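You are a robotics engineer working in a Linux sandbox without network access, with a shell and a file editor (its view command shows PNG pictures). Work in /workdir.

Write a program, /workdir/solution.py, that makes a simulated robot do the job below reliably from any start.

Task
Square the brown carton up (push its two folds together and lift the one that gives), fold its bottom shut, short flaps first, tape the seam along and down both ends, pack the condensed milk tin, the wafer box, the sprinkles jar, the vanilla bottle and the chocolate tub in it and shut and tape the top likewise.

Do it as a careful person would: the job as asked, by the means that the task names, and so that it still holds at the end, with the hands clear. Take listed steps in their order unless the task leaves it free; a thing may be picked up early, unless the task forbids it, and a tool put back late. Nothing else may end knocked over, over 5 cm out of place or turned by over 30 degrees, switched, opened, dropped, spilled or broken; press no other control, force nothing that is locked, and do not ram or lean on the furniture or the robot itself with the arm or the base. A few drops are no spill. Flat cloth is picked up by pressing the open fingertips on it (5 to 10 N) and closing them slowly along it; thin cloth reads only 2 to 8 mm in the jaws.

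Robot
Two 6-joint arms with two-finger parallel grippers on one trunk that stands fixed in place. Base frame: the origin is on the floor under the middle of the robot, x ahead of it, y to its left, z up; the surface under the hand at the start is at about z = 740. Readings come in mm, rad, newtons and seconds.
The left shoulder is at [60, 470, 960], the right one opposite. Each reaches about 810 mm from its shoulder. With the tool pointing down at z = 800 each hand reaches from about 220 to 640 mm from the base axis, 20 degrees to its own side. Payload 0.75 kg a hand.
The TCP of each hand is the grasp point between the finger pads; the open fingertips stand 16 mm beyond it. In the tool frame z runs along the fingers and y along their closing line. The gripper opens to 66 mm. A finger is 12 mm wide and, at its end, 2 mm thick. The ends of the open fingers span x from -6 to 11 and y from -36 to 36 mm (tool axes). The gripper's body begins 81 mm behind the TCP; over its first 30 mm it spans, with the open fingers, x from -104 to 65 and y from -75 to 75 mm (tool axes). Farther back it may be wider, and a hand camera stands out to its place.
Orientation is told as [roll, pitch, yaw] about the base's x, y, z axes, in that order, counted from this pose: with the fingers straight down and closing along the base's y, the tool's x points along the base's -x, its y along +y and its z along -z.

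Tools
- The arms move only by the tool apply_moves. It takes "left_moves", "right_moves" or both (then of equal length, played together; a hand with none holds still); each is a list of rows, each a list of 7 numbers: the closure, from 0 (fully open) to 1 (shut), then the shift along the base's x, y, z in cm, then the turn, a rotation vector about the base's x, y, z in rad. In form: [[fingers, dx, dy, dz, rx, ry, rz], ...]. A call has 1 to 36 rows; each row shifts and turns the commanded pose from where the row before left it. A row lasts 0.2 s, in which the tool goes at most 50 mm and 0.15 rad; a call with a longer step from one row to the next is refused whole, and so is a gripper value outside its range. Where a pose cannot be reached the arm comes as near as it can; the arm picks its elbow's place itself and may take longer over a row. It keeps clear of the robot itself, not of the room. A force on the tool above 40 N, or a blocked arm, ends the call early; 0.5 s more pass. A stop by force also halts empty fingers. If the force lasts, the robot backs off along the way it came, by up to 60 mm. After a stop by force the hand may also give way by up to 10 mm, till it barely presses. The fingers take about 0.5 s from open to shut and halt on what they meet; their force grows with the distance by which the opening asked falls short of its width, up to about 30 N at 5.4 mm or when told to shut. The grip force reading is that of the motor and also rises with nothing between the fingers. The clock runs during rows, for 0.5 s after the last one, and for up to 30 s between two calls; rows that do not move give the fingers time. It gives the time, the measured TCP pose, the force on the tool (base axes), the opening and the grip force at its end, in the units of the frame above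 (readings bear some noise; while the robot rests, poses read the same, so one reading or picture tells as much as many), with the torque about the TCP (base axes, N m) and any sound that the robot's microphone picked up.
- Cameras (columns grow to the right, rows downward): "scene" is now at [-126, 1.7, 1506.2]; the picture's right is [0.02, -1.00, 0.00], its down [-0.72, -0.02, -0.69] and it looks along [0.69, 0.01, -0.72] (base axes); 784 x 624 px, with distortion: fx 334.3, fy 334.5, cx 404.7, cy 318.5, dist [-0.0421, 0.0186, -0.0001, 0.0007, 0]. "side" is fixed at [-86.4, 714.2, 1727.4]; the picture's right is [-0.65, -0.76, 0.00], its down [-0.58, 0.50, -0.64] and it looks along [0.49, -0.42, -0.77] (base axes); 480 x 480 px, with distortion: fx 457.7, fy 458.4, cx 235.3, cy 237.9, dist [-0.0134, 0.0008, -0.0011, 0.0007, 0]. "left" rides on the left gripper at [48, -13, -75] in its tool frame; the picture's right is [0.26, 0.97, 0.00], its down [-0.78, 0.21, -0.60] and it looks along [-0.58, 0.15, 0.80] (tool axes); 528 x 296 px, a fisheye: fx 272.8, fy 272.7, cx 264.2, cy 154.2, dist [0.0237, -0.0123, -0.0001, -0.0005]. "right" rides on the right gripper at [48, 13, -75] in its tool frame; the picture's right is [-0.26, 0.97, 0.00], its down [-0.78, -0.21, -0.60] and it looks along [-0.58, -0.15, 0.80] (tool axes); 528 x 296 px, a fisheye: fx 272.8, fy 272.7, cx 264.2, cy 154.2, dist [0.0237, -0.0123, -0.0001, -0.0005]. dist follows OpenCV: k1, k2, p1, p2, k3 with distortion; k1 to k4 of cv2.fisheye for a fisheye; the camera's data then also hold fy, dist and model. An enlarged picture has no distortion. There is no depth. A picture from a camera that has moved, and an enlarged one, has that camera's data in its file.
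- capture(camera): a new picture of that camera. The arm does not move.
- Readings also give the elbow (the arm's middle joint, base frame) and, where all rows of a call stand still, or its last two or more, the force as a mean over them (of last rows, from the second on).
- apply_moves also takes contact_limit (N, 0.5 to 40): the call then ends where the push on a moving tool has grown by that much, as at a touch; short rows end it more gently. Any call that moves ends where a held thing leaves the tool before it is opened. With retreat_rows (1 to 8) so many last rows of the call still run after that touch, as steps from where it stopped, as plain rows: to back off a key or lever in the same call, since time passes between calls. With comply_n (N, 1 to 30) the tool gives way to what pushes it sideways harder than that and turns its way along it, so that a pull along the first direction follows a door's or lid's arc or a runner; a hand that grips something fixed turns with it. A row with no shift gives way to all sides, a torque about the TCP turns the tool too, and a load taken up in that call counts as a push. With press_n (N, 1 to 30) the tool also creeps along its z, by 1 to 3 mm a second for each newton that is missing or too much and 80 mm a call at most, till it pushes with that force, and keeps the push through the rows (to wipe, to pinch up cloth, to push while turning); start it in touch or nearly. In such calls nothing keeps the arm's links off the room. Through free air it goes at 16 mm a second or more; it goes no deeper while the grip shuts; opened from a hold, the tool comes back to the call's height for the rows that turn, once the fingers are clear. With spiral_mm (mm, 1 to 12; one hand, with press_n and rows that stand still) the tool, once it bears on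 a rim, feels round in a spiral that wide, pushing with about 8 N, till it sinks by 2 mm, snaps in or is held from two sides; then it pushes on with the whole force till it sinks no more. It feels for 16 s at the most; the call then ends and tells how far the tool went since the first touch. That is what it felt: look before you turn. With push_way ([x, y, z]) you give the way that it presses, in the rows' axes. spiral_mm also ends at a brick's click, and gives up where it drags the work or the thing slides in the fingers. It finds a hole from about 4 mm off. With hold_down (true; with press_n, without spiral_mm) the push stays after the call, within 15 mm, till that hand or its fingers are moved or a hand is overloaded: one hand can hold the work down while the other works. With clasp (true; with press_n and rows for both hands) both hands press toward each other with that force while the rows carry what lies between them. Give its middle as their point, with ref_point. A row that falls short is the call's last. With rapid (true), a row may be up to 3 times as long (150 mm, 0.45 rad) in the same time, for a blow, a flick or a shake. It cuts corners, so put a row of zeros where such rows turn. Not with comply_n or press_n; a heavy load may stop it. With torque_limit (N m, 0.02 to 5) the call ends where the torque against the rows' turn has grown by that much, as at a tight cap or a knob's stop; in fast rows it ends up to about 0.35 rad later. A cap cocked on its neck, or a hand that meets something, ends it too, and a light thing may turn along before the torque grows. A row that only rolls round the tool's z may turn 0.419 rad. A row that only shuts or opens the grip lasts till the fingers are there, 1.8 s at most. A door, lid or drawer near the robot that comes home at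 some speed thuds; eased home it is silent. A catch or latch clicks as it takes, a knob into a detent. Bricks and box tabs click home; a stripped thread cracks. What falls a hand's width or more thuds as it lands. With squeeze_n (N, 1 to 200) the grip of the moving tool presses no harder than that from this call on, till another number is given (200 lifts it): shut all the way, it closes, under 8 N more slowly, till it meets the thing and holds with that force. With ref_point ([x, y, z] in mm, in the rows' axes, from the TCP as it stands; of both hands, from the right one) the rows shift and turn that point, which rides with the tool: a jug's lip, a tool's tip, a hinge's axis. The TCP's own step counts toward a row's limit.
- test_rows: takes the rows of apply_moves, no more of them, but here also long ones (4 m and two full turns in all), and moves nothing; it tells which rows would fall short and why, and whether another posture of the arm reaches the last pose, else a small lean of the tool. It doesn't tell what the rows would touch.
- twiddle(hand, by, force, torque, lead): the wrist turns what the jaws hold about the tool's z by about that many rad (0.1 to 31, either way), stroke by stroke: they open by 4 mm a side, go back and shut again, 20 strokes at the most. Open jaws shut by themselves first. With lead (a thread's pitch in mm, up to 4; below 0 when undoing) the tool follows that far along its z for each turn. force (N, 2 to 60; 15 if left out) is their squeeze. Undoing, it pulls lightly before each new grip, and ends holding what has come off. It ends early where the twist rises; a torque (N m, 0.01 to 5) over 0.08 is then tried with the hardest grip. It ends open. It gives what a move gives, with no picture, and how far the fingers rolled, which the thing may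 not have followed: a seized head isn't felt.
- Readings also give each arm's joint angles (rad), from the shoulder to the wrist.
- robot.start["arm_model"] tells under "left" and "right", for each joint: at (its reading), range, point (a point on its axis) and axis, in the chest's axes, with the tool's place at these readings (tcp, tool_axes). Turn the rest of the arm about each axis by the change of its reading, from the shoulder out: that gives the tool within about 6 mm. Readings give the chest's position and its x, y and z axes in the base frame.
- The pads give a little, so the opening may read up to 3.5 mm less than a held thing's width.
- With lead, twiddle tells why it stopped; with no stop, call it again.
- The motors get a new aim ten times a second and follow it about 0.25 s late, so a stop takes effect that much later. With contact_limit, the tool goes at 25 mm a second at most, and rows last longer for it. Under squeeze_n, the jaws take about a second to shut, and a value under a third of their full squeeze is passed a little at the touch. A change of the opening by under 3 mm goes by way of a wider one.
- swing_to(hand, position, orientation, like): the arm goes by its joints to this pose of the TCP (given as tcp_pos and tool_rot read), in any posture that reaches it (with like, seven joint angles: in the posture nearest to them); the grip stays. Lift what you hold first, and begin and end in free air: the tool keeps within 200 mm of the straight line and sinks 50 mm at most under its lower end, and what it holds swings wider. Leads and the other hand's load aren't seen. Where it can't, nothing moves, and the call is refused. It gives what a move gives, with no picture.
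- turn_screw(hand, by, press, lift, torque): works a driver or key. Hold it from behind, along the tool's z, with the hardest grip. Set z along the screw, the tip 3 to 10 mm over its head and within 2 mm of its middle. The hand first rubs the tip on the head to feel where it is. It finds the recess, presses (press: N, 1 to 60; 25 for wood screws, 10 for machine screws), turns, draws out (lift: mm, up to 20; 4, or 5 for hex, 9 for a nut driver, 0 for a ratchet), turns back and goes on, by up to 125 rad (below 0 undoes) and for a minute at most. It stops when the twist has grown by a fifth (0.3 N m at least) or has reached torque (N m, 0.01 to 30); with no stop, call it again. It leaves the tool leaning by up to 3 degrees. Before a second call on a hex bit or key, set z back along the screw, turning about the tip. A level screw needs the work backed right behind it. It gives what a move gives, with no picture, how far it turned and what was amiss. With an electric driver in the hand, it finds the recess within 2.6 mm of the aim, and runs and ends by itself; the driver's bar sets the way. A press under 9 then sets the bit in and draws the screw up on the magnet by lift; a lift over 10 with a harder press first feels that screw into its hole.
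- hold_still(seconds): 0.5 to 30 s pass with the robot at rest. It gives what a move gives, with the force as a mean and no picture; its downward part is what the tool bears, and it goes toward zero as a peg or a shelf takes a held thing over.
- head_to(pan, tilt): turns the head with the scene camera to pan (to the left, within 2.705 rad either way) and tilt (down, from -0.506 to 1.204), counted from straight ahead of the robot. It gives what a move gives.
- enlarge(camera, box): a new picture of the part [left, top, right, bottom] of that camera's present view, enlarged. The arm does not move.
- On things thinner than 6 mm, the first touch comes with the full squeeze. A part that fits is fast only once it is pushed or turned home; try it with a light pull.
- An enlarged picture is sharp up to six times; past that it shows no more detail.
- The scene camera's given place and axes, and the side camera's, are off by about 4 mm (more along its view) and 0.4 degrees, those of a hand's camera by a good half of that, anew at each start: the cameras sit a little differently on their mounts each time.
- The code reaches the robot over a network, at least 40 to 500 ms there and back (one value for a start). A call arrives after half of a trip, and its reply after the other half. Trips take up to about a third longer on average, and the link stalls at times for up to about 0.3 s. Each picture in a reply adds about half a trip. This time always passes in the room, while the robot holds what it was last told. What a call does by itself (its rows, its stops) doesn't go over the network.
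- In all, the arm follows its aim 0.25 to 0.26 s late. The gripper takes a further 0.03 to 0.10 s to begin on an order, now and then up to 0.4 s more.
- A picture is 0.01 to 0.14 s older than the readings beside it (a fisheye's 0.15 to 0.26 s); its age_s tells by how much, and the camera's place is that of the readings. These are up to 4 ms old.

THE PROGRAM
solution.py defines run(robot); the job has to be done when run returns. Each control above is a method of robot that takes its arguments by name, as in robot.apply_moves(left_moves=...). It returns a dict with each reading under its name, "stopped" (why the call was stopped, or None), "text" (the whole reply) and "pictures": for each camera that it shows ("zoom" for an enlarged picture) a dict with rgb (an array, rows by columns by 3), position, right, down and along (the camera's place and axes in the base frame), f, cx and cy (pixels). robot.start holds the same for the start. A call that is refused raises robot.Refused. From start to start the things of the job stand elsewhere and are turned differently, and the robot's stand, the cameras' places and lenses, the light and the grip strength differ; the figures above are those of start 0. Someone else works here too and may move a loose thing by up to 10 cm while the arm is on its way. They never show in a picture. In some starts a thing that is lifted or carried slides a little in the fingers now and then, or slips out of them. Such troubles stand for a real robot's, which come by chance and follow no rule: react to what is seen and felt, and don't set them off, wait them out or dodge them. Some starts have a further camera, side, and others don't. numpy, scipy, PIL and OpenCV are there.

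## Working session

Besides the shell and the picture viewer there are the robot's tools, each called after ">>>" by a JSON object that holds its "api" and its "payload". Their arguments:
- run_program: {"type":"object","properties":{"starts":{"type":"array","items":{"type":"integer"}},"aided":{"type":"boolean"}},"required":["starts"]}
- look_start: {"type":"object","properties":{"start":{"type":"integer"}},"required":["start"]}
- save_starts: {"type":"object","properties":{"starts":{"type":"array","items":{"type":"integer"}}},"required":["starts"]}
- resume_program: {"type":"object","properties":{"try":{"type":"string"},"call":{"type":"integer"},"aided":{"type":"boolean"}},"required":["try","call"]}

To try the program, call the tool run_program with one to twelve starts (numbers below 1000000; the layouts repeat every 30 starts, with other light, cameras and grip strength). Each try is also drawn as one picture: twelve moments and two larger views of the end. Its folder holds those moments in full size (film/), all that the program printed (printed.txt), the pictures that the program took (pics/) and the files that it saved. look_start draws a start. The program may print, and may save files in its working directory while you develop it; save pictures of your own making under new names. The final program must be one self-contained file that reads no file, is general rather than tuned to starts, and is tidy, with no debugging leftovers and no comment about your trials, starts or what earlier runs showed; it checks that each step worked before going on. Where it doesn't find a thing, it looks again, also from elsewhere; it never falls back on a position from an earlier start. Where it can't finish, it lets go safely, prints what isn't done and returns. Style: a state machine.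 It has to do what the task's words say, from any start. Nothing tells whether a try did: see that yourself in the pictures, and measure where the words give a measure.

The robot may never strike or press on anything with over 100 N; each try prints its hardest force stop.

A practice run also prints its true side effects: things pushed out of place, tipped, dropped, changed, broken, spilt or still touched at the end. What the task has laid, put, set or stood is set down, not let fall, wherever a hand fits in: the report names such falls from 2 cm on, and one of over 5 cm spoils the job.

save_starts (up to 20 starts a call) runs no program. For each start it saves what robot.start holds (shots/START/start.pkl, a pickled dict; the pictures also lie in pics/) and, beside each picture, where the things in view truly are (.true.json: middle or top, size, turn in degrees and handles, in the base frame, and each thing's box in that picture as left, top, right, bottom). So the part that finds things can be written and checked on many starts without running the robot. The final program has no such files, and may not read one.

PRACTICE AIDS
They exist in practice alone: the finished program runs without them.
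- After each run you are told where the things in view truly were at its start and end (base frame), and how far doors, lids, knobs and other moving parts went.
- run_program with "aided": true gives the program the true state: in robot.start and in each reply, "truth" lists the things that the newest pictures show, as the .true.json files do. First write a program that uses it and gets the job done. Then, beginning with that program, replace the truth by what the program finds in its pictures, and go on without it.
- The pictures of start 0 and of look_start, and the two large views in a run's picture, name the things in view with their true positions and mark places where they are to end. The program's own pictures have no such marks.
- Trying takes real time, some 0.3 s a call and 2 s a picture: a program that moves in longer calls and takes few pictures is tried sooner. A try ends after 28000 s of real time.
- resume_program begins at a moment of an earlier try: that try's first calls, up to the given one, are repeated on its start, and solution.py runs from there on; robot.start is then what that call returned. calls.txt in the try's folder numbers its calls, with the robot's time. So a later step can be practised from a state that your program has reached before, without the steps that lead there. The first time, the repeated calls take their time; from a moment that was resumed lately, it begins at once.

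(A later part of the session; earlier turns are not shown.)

View /workdir/v/a.jpg

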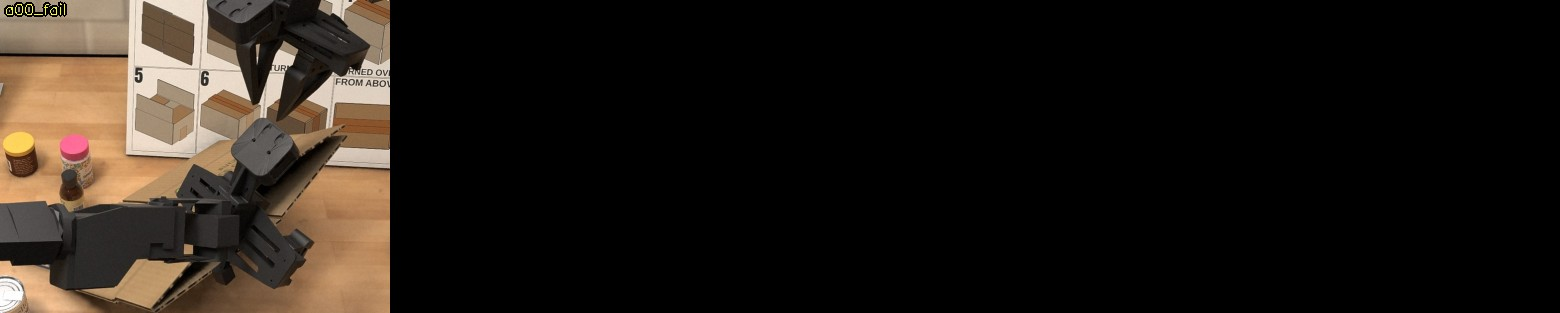

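```bash
cd /workdir && ls src dev && wc -l src/*.py
```

```text
dev:
L.py
arm.py
c1.pkl
c1.py
c2.pkl
c2.py
dbg.py
dry.py
e1.py
e10.py
e11.py
e12.py
e13.py
e14.py
e15.py
e16.py
e17.py
e18.py
e19.py
e2.py
e20.py
e21.py
e22.py
e23.py
e24.py
e3.py
e4.py
e5.py
e6.py
e7.py
e8.py
e9.py
ed.py
f1.py
f2.py
f3.py
f4.py
f5.py
f6.py
kin.py
last
lib.py
m.py
mk
mont.py
mot.py
plot.py
rect.py
reg.py
steps.py
t1.py
t2.py
t3.py
teyes.py
top.py
tr.py
wrap.py
x1.py

src:
p0.py
p1.py
p2.py
p4.py
p5.py
  125 src/p0.py
  292 src/p1.py
  118 src/p2.py
  167 src/p4.py
  446 src/p5.py
 1148 total
```

```bash
cd /workdir && cat src/p0.py src/p1.py
```

```text
"""Set up a flat carton, tape its bottom, pack five goods in it and tape its top.

Lengths are in mm and forces in N. Angles are in degrees, except those of the joints, which are in rad.
"""
import copy
import itertools
from collections import namedtuple

import cv2
import numpy as np
from scipy import ndimage
from scipy.optimize import least_squares
from scipy.sparse.csgraph import dijkstra
from scipy.spatial.transform import Rotation

X, Y, Z = np.eye(3)
LEVEL = np.array([1.0, 1.0, 0.0])
TABLE = 740.0
SIDES = ('left', 'right')
OTHER = {'left': 'right', 'right': 'left'}
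TOOL_DOWN = np.diag([-1.0, 1.0, -1.0])


class Trouble(Exception):
    """A step cannot be done as planned."""


# ---------------------------------------------------------------- geometry

def norm(v):
    return np.linalg.norm(v, axis=-1)


def unit(v):
    v = np.asarray(v, float)
    return v / norm(v)[..., None]


def turn(axis, angle):
    """The rotation about an axis by an angle, or one for each of many angles."""
    x, y, z = unit(axis)
    K = np.array([[0, -z, y], [z, 0, -x], [-y, x, 0]])
    angle = np.radians(angle)[..., None, None]
    return np.eye(3) + np.sin(angle) * K + (1 - np.cos(angle)) * (K @ K)


def heading(angle):
    return turn(Z, angle) @ X


def bearing(v):
    return np.degrees(np.arctan2(v[1], v[0]))


def wrap(angle, period=360):
    return (angle + period / 2) % period - period / 2


def cos(angle):
    return np.cos(np.radians(angle))


def sin(angle):
    return np.sin(np.radians(angle))


def rotvec(R):
    return Rotation.from_matrix(R).as_rotvec()


def rotation(vector):
    return cv2.Rodrigues(np.asarray(vector, float))[0]


def lean(way, angle):
    """The direction that points down, leaning by an angle along a level way."""
    return unit(way * LEVEL) * sin(angle) - Z * cos(angle)


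def tool_axes(z, x):
    z = unit(z)
    x = unit(x - z * (x @ z))
    return np.column_stack([x, np.cross(z, x), z])


def leaning(way, angle, roll=0):
    """Tool axes with the fingers leaning along a way; without roll the hand's camera trails."""
    return tool_axes(lean(way, angle), lean(way, angle - 90)) @ turn(Z, roll)


def blend(a, b, t):
    return a[0] + (b[0] - a[0]) * t, rotation(rotvec(b[1] @ a[1].T) * t) @ a[1]


def count(a, b, shift, angle):
    """Into how many steps the way from pose a to pose b must be cut."""
    return int(max(norm(b[0] - a[0]) / shift, np.degrees(norm(rotvec(b[1] @ a[1].T))) / angle)) + 1


class Solid:
    """A box, rounded about its third axis by a radius."""

    def __init__(self, centre, half, axes=None, radius=0.0):
        self.centre, self.half = np.array(centre, float), np.array(half, float)
        self.axes, self.radius = np.eye(3) if axes is None else axes, radius

    def distance(self, P):
        d = np.abs((P - self.centre) @ self.axes) - self.half
        x, y, z = d[..., 0], d[..., 1], d[..., 2]
        flat = np.hypot(np.maximum(x, 0), np.maximum(y, 0)) + np.minimum(np.maximum(x, y), 0) - self.radius
        return np.hypot(np.maximum(flat, 0), np.maximum(z, 0)) + np.minimum(np.maximum(flat, z), 0)


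class Balls:
    """A body made of balls."""

    def __init__(self, centres, radii):
        self.centres, self.radii = centres, radii

    def distance(self, P):
        square = (P * P).sum(-1)[..., None] - 2 * P @ self.centres.T + (self.centres ** 2).sum(-1)
        return (np.sqrt(np.maximum(square, 0)) - self.radii).min(-1)

    def clearance(self, solids):
        return np.min([(solid.distance(self.centres) - self.radii).min(-1) for solid in solids], axis=0)


# ---------------------------------------------------------------- the arms

SHOULDER = {'left': np.array([60.0, 470.0, 960.0]), 'right': np.array([60.0, -470.0, 960.0])}
MIRROR = {'left': np.array([-1, 1, 1, -1, 1, -1.0]), 'right': np.ones(6)}
UPPER, FORE, HAND, CRANK = np.hypot(300, 60), 300.0, 200.0, np.arctan2(60, 300)
LOW = np.array([-3.054, -1.815, CRANK + 0.1, -3.054, -1.832, -3.054])
HIGH = np.array([3.054, 1.221, 3.106, 3.054, 2.199, 3.054])

# How far each joint trails its command: by give (rad per N m) and by friction (rad, and rad per N m).
GIVE = np.array([0.0, 3.0, 1.7, 10.0, 6.0, 14.0]) * 1e-3
DRAG = np.array([3.0, 7.5, 7.0, 4.0, 5.0, 4.5]) * 1e-3
DRAG_BY_LOAD = np.array([0.0, 1.75, 0.7, 0.0, 0.0, 0.0]) * 1e-3

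# The hand as balls (x, y, z, radius) in tool axes; a finger's y counts from its pad.
TIP, TIP_EDGE = np.array([4.0, 0.0, 16.0]), np.array([0.0, 0.0, 16.0])
PALM = np.array([[x, y, -88, 21] for x in (-16, 15) for y in (-58, -29, 0, 29, 58)]
                + [[-90, 0, -116, 30], [-52, 0, -112, 20], [0, 0, -135, 38], [0, 0, -190, 35]], float)
FINGER = np.array([[-11, 15, -48, 14], [16, 15, -48, 14], [-5, 10, -24, 9], [13, 10, -24, 9],
                   [0, 5, -6, 6], [10, 5, -6, 6], [2, 2, 8, 4], [8, 2, 8, 4], [5, 1, 14, 2]], float)
LENS = {'left': np.array([55.0, -14, -84, 14]), 'right': np.array([55.0, 14, -84, 14])}
TRUNK = [Solid([-115, 0, 640], [300, 700, 200])] + [Solid(SHOULDER[s] - 40 * Z, [0, 0, 90], radius=85) for s in SIDES]


def forward(side, q):
    """The tool's position and axes, the wrist and the elbow, for one posture or many."""
    q = np.moveaxis(np.degrees(q) * MIRROR[side], -1, 0)
    R = turn(Z, q[0]) @ turn(Y, q[1])
    elbow = SHOULDER[side] + R @ [60, 0, 300]
    R = R @ turn(Y, q[2])
    wrist = elbow + FORE * R[..., 2]
    R = R @ turn(Z, q[3]) @ turn(Y, q[4]) @ turn(Z, q[5])
    return wrist + HAND * R[..., 2], R, wrist, elbow


def margin(q):
    return np.minimum(q - LOW, HIGH - q).min(-1)


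def postures(side, p, R):
    """The elbow-up joint angles that put the tool in a pose."""
    w = p - HAND * R[:, 2] - SHOULDER[side]
    if norm(w) > UPPER + FORE - 1:
        return []
    bend = np.arccos((w @ w - UPPER ** 2 - FORE ** 2) / (2 * UPPER * FORE))
    tilt = np.arctan2(np.hypot(w[0], w[1]), w[2]) - np.arctan2(FORE * np.sin(bend), UPPER + FORE * np.cos(bend))
    arm = [np.arctan2(w[1], w[0]), tilt - CRANK, bend + CRANK]
    M = (turn(Z, bearing(w)) @ turn(Y, np.degrees(tilt + bend))).T @ R
    found = [np.array(arm + [np.arctan2(s * M[1, 2], s * M[0, 2]), s * np.arccos(np.clip(M[2, 2], -1, 1)),
                             np.arctan2(s * M[2, 1], -s * M[2, 0])]) * MIRROR[side] for s in (1, -1)]
    return [q for q in found if margin(q) > 0]


def posture(side, p, R, near):
    return min(postures(side, p, R), key=lambda q: np.abs(q - near).sum(), default=None)


def torques(side, q, loads=()):
    """Joint torques (N m) from the arm's weight and from loads (point in tool axes, force)."""
    m = MIRROR[side]
    p, R, wrist, elbow = forward(side, q)
    shoulder, pitch, fore = SHOULDER[side], turn(Z, np.degrees(q[0] * m[0])) @ Y, unit(wrist - elbow)
    axes = np.array([Z, pitch, pitch, fore, turn(fore, np.degrees(q[3] * m[3])) @ pitch, R[:, 2]]) * m[:, None]
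    points = np.array([shoulder, shoulder, elbow, wrist, wrist, wrist])
    forces = [(wrist + R @ [-10, 0, 90], -8.8 * Z, 6), ((wrist + elbow) / 2, -8.8 * Z, 3), (0.3 * shoulder + 0.7 * elbow, -7.8 * Z, 2)]
    tau = np.zeros(6)
    for point, force, n in forces + [(p + R @ point, force, 6) for point, force in loads]:
        tau[:n] += (np.cross(point - points[:n], force) * axes[:n]).sum(1) / 1000
    return tau


def hand_balls(side, opening):
    fingers = FINGER + [0, opening / 2, 0, 0]
    return np.vstack([PALM, LENS[side], fingers, fingers * [1, -1, 1, 1]])


def body(side, q, opening=66.0, held=()):
    """The hand, what it holds and the forearm as balls, for one posture or many."""
    p, R, wrist, elbow = forward(side, q)
    local = np.vstack([hand_balls(side, opening), *held])
    hand = p[..., None, :] + local[:, :3] @ np.swapaxes(R, -1, -2)
    fore = wrist[..., None, :] + np.linspace(0.15, 1, 7)[:, None] * (elbow - wrist)[..., None, :]
    return Balls(np.concatenate([hand, fore], -2), np.r_[local[:, 3], [35] * 7])


def trace(side, poses, q):
    """The postures along a stroke that begins in posture q; None if the arm cannot follow it."""
    path = [q]
    for a, b in zip(poses, poses[1:]):
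        n = count(a, b, 40, 14)
        for k in range(1, n + 1):
            q = posture(side, *blend(a, b, k / n), path[-1])
            if q is None or np.abs(q - path[-1]).max() > 1.0:
                return None
            path.append(q)


def ease(side, poses, solids=(), opening=66.0, held=()):
    """The room in mm (a radian of joint travel counts as 100) that the best postures leave along a stroke, and those postures."""
    best = -np.inf, None
    for q in postures(side, *poses[0][:2]):
        path = trace(side, poses, q)
        if path is not None:
            room = min(100 * margin(path).min(), 100 * (np.abs(path[:, 4]).min() - 0.12),
                       body(side, path, opening, held).clearance(TRUNK + list(solids)).min())
            if room > best[0]:
                best = room, path
            if room > 10:
                break
    return best


def placed(point, R, spot=TIP):
    """The tool pose that brings a spot of the hand to a point."""
    return point - R @ spot, R


class Arm:
    """One arm: its calibration, what it bears, its goal and the command that leads there."""

    def __init__(self, side):
        self.side = side
        self.offset = np.zeros(6)
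        self.way = np.zeros(6)
        self.loads, self.held = [], []
        self.grip = 0.0
        self.q = self.command = None

    def steer(self, q):
        """The pose to command so that the soft joints come to stand at the true angles q."""
        self.way = np.clip(self.way + (q - self.q) / 0.004, -1, 1)
        tau = torques(self.side, q, self.loads)
        lag = GIVE * tau - self.way * (DRAG + DRAG_BY_LOAD * np.abs(tau))
        self.q = q
        return forward(self.side, q - self.offset - lag)[:2]

    def row(self, p, R, grip):
        """The row that takes the command to this pose."""
        shift, spin = np.round((p - self.command[0]) / 10, 2), np.round(rotvec(R @ self.command[1].T), 3)
        self.command, self.grip = (self.command[0] + 10 * shift, rotation(spin) @ self.command[1]), grip
        return [float(grip), *shift.tolist(), *spin.tolist()]

    def press(self, force):
        """From the next move on, bear down with the fingertips."""
        self.loads = [(TIP, force * Z)] if force else []


class Arms:
    """Both arms, moved through true tool poses."""

    def __init__(self, robot):
        self.robot = robot
        self.last = robot.start
        self.heard = ''
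        self.arm = {side: Arm(side) for side in SIDES}
        for side in SIDES:
            self.adopt(side)

    def __getitem__(self, side):
        return self.arm[side]

    def joints(self, side):
        return np.delete(self.last[side + '_joint angles'], 2) + self[side].offset

    def pose(self, side):
        return forward(side, self.joints(side))[:2]

    def goal(self, side):
        return forward(side, self[side].q)[:2]

    def opening(self, side):
        return self.last[side + '_opening']

    def body(self, side):
        return body(side, self.joints(side), self.opening(side), self[side].held)

    def adopt(self, side):
        """Take the measured pose for the commanded one."""
        R = Rotation.from_euler('xyz', self.last[side + '_tool_rot']).as_matrix() @ TOOL_DOWN
        self[side].command, self[side].q = (np.array(self.last[side + '_tcp_pos'], float), R), self.joints(side)

    def swing(self, side, q):
        """Go to a posture by an absolute command, which the relative rows then count from."""
        arm = self[side]
        p, R = arm.steer(q)
        rpy = Rotation.from_matrix(R @ TOOL_DOWN).as_euler('xyz')
        try:
            self.last = self.robot.swing_to(hand=side, position=p.tolist(), orientation=rpy.tolist(),
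                                            like=np.insert(q - arm.offset, 2, 0).tolist())
        except self.robot.Refused as refusal:
            raise Trouble(f'the {side} arm cannot take up its posture') from refusal
        arm.command = p, R

    def play(self, frames, rest=0, **options):
        """Run through frames, each a dict of (posture, closure) by side."""
        sides = list(frames[0])
        steps = [{s: (*self[s].command, self[s].grip) for s in sides}]
        for frame in frames:
            old, new = steps[-1], {s: (*self[s].steer(q), grip) for s, (q, grip) in frame.items()}
            n = max(count(old[s], new[s], 49, 8.4) for s in sides)
            steps += [{s: (*blend(old[s], new[s], (k + 1) / n), new[s][2]) for s in sides} for k in range(n)]
        steps += [steps[-1]] * rest
        for first in range(1, len(steps), 36):
            rows = {s + '_moves': [self[s].row(*step[s]) for step in steps[first:first + 36]] for s in sides}
            self.last = self.robot.apply_moves(**rows, **options)
            lines = self.last['text'].split('\n')
            self.heard += ' '.join(line for line in lines if 'heard' in line)
            why = self.last['stopped'] or next((line for line in lines if 'out of reach' in line), None)
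            if why:
                for s in SIDES if 'the measured one' in why else sides:
                    self.adopt(s)
                raise Trouble(why)

    def move(self, left=None, right=None, speed=150.0, spin=35.0, rest=0, **options):
        """Go straight through way points (position, axes[, closure]) of one hand or, in step, of both. None keeps a part as it is."""
        paths = {s: w if isinstance(w, list) else [w] for s, w in zip(SIDES, (left, right)) if w is not None}
        frames = [{s: (self[s].q, self[s].grip) for s in paths}]
        for i in range(max(map(len, paths.values()))):
            legs = {}
            for s, path in paths.items():
                a, w = forward(s, frames[-1][s][0]), path[min(i, len(path) - 1)]
                b = a[0] if w[0] is None else np.asarray(w[0], float), a[1] if w[1] is None else w[1]
                legs[s] = a, b, w[2] if len(w) > 2 else frames[-1][s][1]
            n = max(count(a, b, 0.2 * speed, 0.2 * spin) for a, b, _ in legs.values())
            for k in range(1, n + 1):
                frames.append({s: (posture(s, *blend(a, b, k / n), frames[-1][s][0]), grip) for s, (a, b, grip) in legs.items()})
                for s in paths:
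                    if frames[-1][s][0] is None or np.abs(frames[-1][s][0] - frames[-2][s][0]).max() > 2:
                        raise Trouble(f'the {s} hand cannot reach {np.round(legs[s][1][0])}')
        self.play(frames[1:], rest, **options)

    def shift(self, left=None, right=None, **options):
        self.move(**{s: (self.goal(s)[0] + by, None) for s, by in zip(SIDES, (left, right)) if by is not None}, **options)

    def route(self, side, start, goal, solids, safe=22.0):
        """Postures between which the arm can go straight in joint space without touching anything."""
        held = self[side].held
        nodes = [start, goal]
        for q in (start, goal):
            p, R = forward(side, q)[:2]
            inward = unit((SHOULDER[side] - p) * LEVEL)
            for step in (50 * Z, 130 * Z + 30 * inward, -60 * R[:, 2], 100 * Z - 100 * R[:, 2], 150 * Z + 150 * inward):
                nodes.append(posture(side, p + step, R, q))
        spread = np.random.default_rng(0).uniform(-1, 1, (60, 6)) * [0.6, 0.5, 0.5, 0.4, 0.5, 0.5] - [0, 0.4, 0, 0, 0, 0]
        nodes = np.array([q for q in nodes + list(np.linspace(start, goal, 60) + spread) if q is not None and (margin(q) > 0 or q is start)])
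        centres = body(side, nodes, 66, held).centres[:, ::4]
        length = norm(centres[:, None] - centres).max(-1) + 40 * norm(nodes[:, None] - nodes) + 30
        opening = max(self.opening(side), 66 * (1 - self[side].grip))

        def room(path):
            balls = body(side, path, opening, held)
            return np.array([balls.clearance([solid]) for solid in solids]), balls.centres[:, ::4]

        def clear(path):
            have, where = room(path)
            allowed = [at_ends[:, k, None] - 2 + 0.1 * np.maximum(norm(where - centres[k]).max(-1) - 30, 0) for k in (0, 1)]
            return (have >= np.minimum(np.minimum(*allowed), safe)).all(0)

        at_ends = room(nodes[:2])[0]
        length[:, ~clear(nodes)] = np.inf
        checked = set()
        for _ in range(400):
            before = dijkstra(length, indices=0, return_predecessors=True)[1]
            if before[1] < 0:
                break
            way = [1]
            while way[0]:
                way.insert(0, before[way[0]])
            for i, j in zip(way, way[1:]):
                if (i, j) not in checked and not clear(np.linspace(nodes[i], nodes[j], int(length[i, j] / 15))).all():
                    length[i, j] = length[j, i] = np.inf
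                    break
                checked.add((i, j))
            else:
                return nodes[way]
        raise Trouble(f'the {side} arm finds no free way')

    def travel(self, side, goal, solids, grip=None, speed=260.0):
        """Take one arm to a posture through free air."""
        arm = self[side]
        way = self.route(side, arm.q, goal, TRUNK + list(solids) + [self.body(OTHER[side])])
        track = []
        for a, b in zip(way, way[1:]):
            n = max(count(forward(side, a), forward(side, b), 0.17 * speed, 7.4), int(np.abs(b - a).max() / 0.2) + 1)
            track += list(np.linspace(a, b, n + 1)[1:])
        grip = arm.grip if grip is None else grip
        grips = [max(grip, arm.grip)] * (len(track) - 1) + [grip]
        self.play([{side: frame} for frame in zip(track, grips)])
        if np.abs(self.joints(side) - goal).max() > 0.5:
            self.swing(side, goal)
```

```bash
cd /workdir && cat src/p2.py src/p4.py
```

```text
# ---------------------------------------------------------------- the things

LONG, SHORT, WALL, FLAP, BOARD = 200.0, 150.0, 111.0, 75.0, 3.5
NEAR, FAR, BACK, FRONT = range(4)


class Carton:
    """The carton. Its axes are a along the long walls, b across them and c toward the end that is being shut.

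    The corner is the angle between its walls. A flap's angle counts inward from the plane of its wall."""

    def __init__(self, centre, axes, corner=90.0, flaps=(0, 0, 0, 0), far_flaps=0.0):
        self.centre, self.axes, self.corner = np.array(centre, float), axes, corner
        self.flaps, self.far_flaps = np.array(flaps, float), far_flaps
        self.a, self.b, self.c = axes.T
        self.yaw = bearing(self.a)

    @classmethod
    def lying(cls, x, y, yaw, corner=2.0):
        a = heading(yaw)
        return cls([x, y, TABLE + BOARD + SHORT / 2 * sin(corner)], np.column_stack([a, Z, np.cross(a, Z)]), corner)

    @classmethod
    def standing(cls, x, y, yaw, upright, corner=90.0, flaps=(0, 0, 0, 0)):
        """Upright on its shut bottom, or bottom up on its open top flaps."""
        foot = BOARD / 2 if upright else FLAP + 1
        return cls([x, y, TABLE + foot + WALL / 2], turn(Z, yaw), corner, flaps, 90.0 * upright)

    def sheared(self, corner):
        """The carton with another angle between its walls, its back wall staying in place."""
        shift = SHORT / 2 * (self.a * (cos(self.corner) - cos(corner)) + self.b * (sin(self.corner) - sin(corner)))
        return Carton(self.centre + shift, self.axes, corner, self.flaps, self.far_flaps)

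    def at(self, a, b, c):
        """A point, counted from the middle of the rim."""
        return self.centre + self.axes @ [a, b, c + WALL / 2]

    def wall(self, k):
        """The middle of a wall's board, its outward normal, its direction and its half length."""
        across = self.a * cos(self.corner) + self.b * sin(self.corner)
        sign = 1 if k in (FAR, BACK) else -1
        if k in (NEAR, FAR):
            out = sign * np.cross(across, self.c)
            return self.centre + sign * LONG / 2 * self.a + BOARD / 2 * out, out, across, SHORT / 2
        return self.centre + sign * (SHORT / 2 * across + BOARD / 2 * self.b), sign * self.b, self.a, LONG / 2

    def flap(self, k, angle, radius, off=0.0, along=0.0, end=1):
        """The point of a flap at a radius from its crease, so far outside the middle of its board."""
        middle, out, way, _ = self.wall(k)
        up = end * self.c
        crease = middle + (WALL / 2 - BOARD * (k in (NEAR, FAR))) * up + along * way
        return crease + radius * (cos(angle) * up - sin(angle) * out) + off * (cos(angle) * out + sin(angle) * up)

    def solids(self):
        """The four walls, the four flaps at the end in hand and the four at the other end; the third axis of each is its normal."""
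        walls, flaps = [], {1: [], -1: []}
        for k in range(4):
            middle, out, way, half = self.wall(k)
            height = WALL / 2 - BOARD * (k in (NEAR, FAR))
            walls.append(Solid(middle, [half, height, BOARD / 2], np.column_stack([way, self.c, out])))
            for end, angle in ((1, self.flaps[k]), (-1, self.far_flaps)):
                centre = self.flap(k, angle, FLAP / 2, end=end)
                axes = [way] + [self.flap(k, angle, FLAP / 2 + r, 1 - r, end=end) - centre for r in (1, 0)]
                flaps[end].append(Solid(centre, [half - 3, FLAP / 2, BOARD / 2], np.column_stack(axes)))
        return walls + flaps[1] + flaps[-1]


class Gun:
    """The tape gun, told by its roller and its axes: x from the handle to the roller, y toward the roll, z along the roller."""

    ROLL, ROLL_RADIUS, HALF_WIDTH = np.array([-104.5, 60.0, 0.0]), 53.0, 29.0
    HANDLE = np.array([-190.0, 34.0, 0.0])
    WEIGHT_AT = np.array([-125.0, 45.0, 0.0])
    BALLS = np.array([[0, 5, 0, 32], [-50, 20, 0, 36], [-104.5, 60, 0, 58], [-235, 34, 0, 20], [-280, 34, 0, 20]], float)

    def __init__(self, x, y, yaw):
        self.roller, self.yaw, self.axes = np.array([x, y, TABLE + self.HALF_WIDTH]), yaw, turn(Z, yaw)

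    def at(self, point):
        return self.roller + np.asarray(point) @ self.axes.T

    def solids(self):
        return [Solid(self.at(self.ROLL), [0, 0, self.HALF_WIDTH], radius=self.ROLL_RADIUS),
                Solid(self.at([-30, 10, 0]), [42, 22, self.HALF_WIDTH], self.axes),
                Solid(self.at([-215, 34, 0]), [80, 11, 17], self.axes)]

    @staticmethod
    def hold(angle):
        """Tool axes on the handle, in the gun's axes, with the hand leaning over the tail."""
        return turn(Y, -angle) @ TOOL_DOWN @ turn(Z, 180)


# Half sizes of the flat sides, radius, height, width where it is gripped, and its place (a, b) in the carton.
Kind = namedtuple('Kind', 'half radius height width slot')
GOODS = {
    'condensed milk tin': Kind((0, 0), 27.0, 66.0, 54.0, (0, -38)),
    'wafer box': Kind((35, 18), 0.0, 80.0, 36.0, (-2, 32)),
    'sprinkles jar': Kind((0, 0), 22.0, 75.0, 44.0, (62, 12)),
    'vanilla bottle': Kind((0, 0), 17.0, 82.0, 20.0, (66, -44)),
    'chocolate tub': Kind((0, 0), 23.5, 54.0, 47.0, (-66, -3)),
}


class Good:
    """One of the things to pack, told by its centre and its axes."""

    def __init__(self, name, centre, axes):
        self.name, self.kind, self.centre, self.axes = name, GOODS[name], np.array(centre, float), axes
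        self.yaw = bearing(axes[:, 0])

    @classmethod
    def standing(cls, name, x, y, yaw=0.0, floor=TABLE):
        return cls(name, [x, y, floor + GOODS[name].height / 2], turn(Z, yaw))

    def solid(self):
        return Solid(self.centre, [*self.kind.half, self.kind.height / 2], self.axes, self.kind.radius)


# ---------------------------------------------------------------- strokes

def lying_point(carton, u, v, z):
    """A point over the table, from the middle of a lying carton's lowest wall: u toward its right fold and v toward its top."""
    return (carton.centre + (u - SHORT / 2 * cos(carton.corner)) * carton.a - v * carton.c) * LEVEL + (TABLE + z) * Z


def squaring_strokes(carton, height):
    """For each hand the phases of opening a flat carton; the right fingertip meets its fold at a height."""
    def left(u, z, tilt=24):
        return placed(lying_point(carton, u, -43, z), tool_axes(lean(carton.a, tilt) - 0.15 * carton.c, -carton.a), TIP_EDGE)

    def right(u, z):
        return placed(lying_point(carton, u, -43, z), tool_axes(lean(-carton.a, 23) - 0.2 * carton.c, carton.a), TIP_EDGE)

    def arc(corner):
        slide, push = np.interp(corner, [40, 85], [0, 60]), np.interp(corner, [10, 28, 50], [14, 5, 1])
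        radius, tilt = SHORT - np.interp(corner, [20, 50], [0, 1.5]), np.interp(corner, [40, 90], [24, 45])
        extra = np.interp(corner, [20, 50], [height - 10, 0])
        return (left(slide - LONG / 2 + push - BOARD * sin(corner), 10 * sin(tilt), tilt),
                right(slide + LONG / 2 + radius * cos(corner) - push, BOARD + extra + radius * sin(corner)))

    down = [(left(-111, 70), right(260, 80)), (left(-111, 15), right(260, 20)), (left(-110, 3), right(260, height)), (left(-105, 3), right(254, height))]
    phases = {
        'down': down,
        'push': [(left(-86, 3), right(236, height))] + [arc(corner) for corner in (4, 8, 12)],
        'lift': [arc(corner) for corner in range(16, 41, 4)],
        'open': [arc(corner) for corner in range(44, 97, 4)],
        'ease': [arc(corner) for corner in range(88, 39, -8)],
        'off': [(left(-85, 70, 30), right(250, 130)), (left(-100, 200, 30), right(275, 200))],
        'lower': [arc(corner) for corner in (32, 24, 16, 8, 2)] + down[::-1],
    }
    return {name: dict(zip(SIDES, map(list, zip(*poses)))) for name, poses in phases.items()}


def finger(point, R, toward):
    """The pose of the open hand that brings to a point the tip of the finger on one side."""
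    return (*placed(point, R, [5, np.sign(R[:, 1] @ toward) * 33, 16]), 0)


def flipping_strokes(carton, target):
    """For each hand the ways to clasp the end walls, lift, roll the carton over, set it down and let go."""
    middle, yaw = (carton.centre + target.centre) / 2 * LEVEL + [-15, 50, 950], -65

    def clasp(side, centre, carton_yaw, roll, pitch, push):
        sign = 1 if side == 'left' else -1
        line = heading(carton_yaw if side == 'left' else yaw)
        R = turn(line, roll) @ tool_axes(sign * line, -sign * Z)
        upper = np.sign(R[2, 1]) if pitch else 0
        point = centre - sign * heading(carton_yaw) * (LONG / 2 + BOARD - push) + 33 * abs(upper) * Z
        return (*placed(point, turn(np.cross(Z, sign * line), pitch * (28 if side == 'left' else 45)) @ R, [5, 33 * upper, 16]), 0)

    start, end = carton.centre - 12.5 * Z, target.centre + 12.5 * Z
    phases = {
        'down': [(start + 110 * Z, carton.yaw, -90, 1, -30), (start, carton.yaw, -90, 1, -20)],
        'clasp': [(start, carton.yaw, -90, 1, 10)],
        'lift': [(start + 50 * Z, (carton.yaw + yaw) / 2, -90, 0.75, 10), (middle, yaw, -90, 0, 10)],
        'roll': [(middle, yaw, roll, 0, 10) for roll in range(-60, 91, 30)],
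        'lower': [(end + 90 * Z, (target.yaw + yaw) / 2, 90, 0.75, 10), (end + 25 * Z, target.yaw, 90, 1, 10), (end, target.yaw, 90, 1, 10)],
        'loose': [(end, target.yaw, 90, 1, -20)],
        'off': [(end + 90 * Z, target.yaw, 90, 1, -35)],
    }
    return {name: {side: [clasp(side, *key) for key in keys] for side in SIDES} for name, keys in phases.items()}


def taping_pose(carton, a, c, slant):
    """The tool pose that holds the gun's roller at a point beside the seam, the handle slanting ahead of upright."""
    x = -Z * cos(slant) + carton.a * sin(slant)
    axes = np.column_stack([x, np.cross(-carton.b, x), -carton.b])
    return carton.at(a, -3, c) + axes @ (Gun.HANDLE + [-6.5, 6, 0]), axes @ Gun.hold(52)


def tip_on_flap(carton, k, R, angle, radius, off, along=0.0):
    return placed(carton.flap(k, angle, radius, off, along), R)


def spreading_stroke(carton, k, R, along):
    """With shut fingers, from inside the carton, bend a flap outward so far that it stays out of the way."""
    edge = [(0, 120, -32), (0, 50, -30)] + [(angle, 52, np.interp(angle, [-70, -15], [-2, -16])) for angle in range(-15, -131, -15)]
    return [tip_on_flap(carton, k, R, *key, along) for key in edge + [(-130, 52, -2), (-90, 52, -14), (-60, 70, -40)]]


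def raising_stroke(carton, k, R, along, to):
    """With shut fingers, from under its edge, bring a spread flap up."""
    rest = carton.flaps[k]
    keys = [(rest, 125, -50), (rest, 110, 20), (rest, 62, 22)]
    keys += [(angle, 60, np.interp(angle, [-60, 0], [16, 3])) for angle in np.linspace(rest + 15, to, 7)] + [(0, 62, 35), (0, 120, 45)]
    return [tip_on_flap(carton, k, R, *key, along) for key in keys]


def sliding_strokes(carton, target, solids):
    """The places a flat carton passes on its way to a target, and the stroke of each hand that presses on it and drags it there."""
    def places(bulge):
        return [Carton.lying(*(carton.centre + t * (target.centre - carton.centre) + bulge * sin(180 * t))[:2],
                             carton.yaw + t * (target.yaw - carton.yaw)) for t in np.linspace(0, 1, 5)]

    def room(way):
        return min(solid.distance(outline(place)).min() for solid in solids for place in way[1:-1])

    way = max((places(np.array([x, y, 0])) for x in (0, -20) for y in (0, 15, 30)), key=lambda way: min(room(way), 8))
    spots = {'left': [(u, v, tilt) for tilt in (15, 22, 30, 38) for u, v in ((-60, 0), (-75, -40), (-75, -95))],
             'right': [(u, v, tilt) for tilt in (10, 20) for u, v in ((95, 0), (95, 40), (130, 0))]}
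    strokes = {}
    for side in SIDES:
        for u, v, tilt in spots[side]:
            points = [lying_point(place, u, v, 10 if side == 'left' else 13) for place in way]
            R = leaning(points[0] - SHOULDER[side], tilt)
            R = tool_axes(R[:, 2], -X) if side == 'right' else R
            strokes[side] = [placed(point, R) for point in [points[0] + 100 * Z, points[0] + 18 * Z] + points + [points[-1] + 100 * Z]]
            if ease(side, strokes[side])[0] > 15:
                break
    return way, strokes


def outline(carton):
    """Points all over a flat carton."""
    return np.array([lying_point(carton, u, v, 6) for u in np.linspace(-100, 250, 15) for v in np.linspace(-130, 130, 11)])


# The TCP and the tool axes in a good's own axes, and the turn of the hand with which it comes onto the good.
Grip = namedtuple('Grip', 'point axes skew tilt')


def grips(good, tilts, skews=((0, 0),)):
    point = (good.kind.height / 2 - 11) * Z
    ways = range(0, 360, 15) if good.kind.radius else (0, 180)
    for (swivel, cant), tilt, way, roll in itertools.product(skews, tilts, ways, (0, 180)):
        if tilt or not roll:
            yield Grip(point, leaning(heading(way), tilt, roll), turn(Z, swivel) @ turn(X, cant), tilt)


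def grip_pose(good, grip):
    return good.centre + good.axes @ grip.point, good.axes @ grip.axes


def taking_stroke(good, grip):
    p, R = grip_pose(good, grip)
    coming = good.axes @ grip.skew @ grip.axes
    return [(p - 50 * coming[:, 2] + 10 * Z, coming), (p, coming), (p + 20 * Z - 3 * coming[:, 2], coming)]


def setting_stroke(good, grip, height=60):
    p, R = grip_pose(good, grip)
    return [(p + height * Z, R), (p + 15 * Z, R), (p, R)]


def held_balls(good, grip):
    """A gripped good as balls in tool axes."""
    kind = good.kind
    radius = kind.radius or kind.half[1]
    centres = np.array([[x * (kind.half[0] - kind.half[1]), 0, z * (kind.height / 2 - radius + 4)] for x in (-1, 1) for z in (-1, 0, 1)])
    return np.column_stack([(centres - grip.point) @ grip.axes, np.full(len(centres), radius + 2)])


def hand_room(side, pose, solids, opening):
    local = hand_balls(side, opening)
    return Balls(pose[0] + local[:, :3] @ pose[1].T, local[:, 3]).clearance(solids)


def gap(good, solids):
    """The least distance of a standing good's sides from solids."""
    around = heading(np.arange(7.5, 360, 15))
    rim = around * good.kind.radius + np.clip(1.7 * around, -1, 1) * [*good.kind.half, 0]
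    points = good.centre + rim @ good.axes.T
    return min([solid.distance(points).min() for solid in solids], default=np.inf)
```

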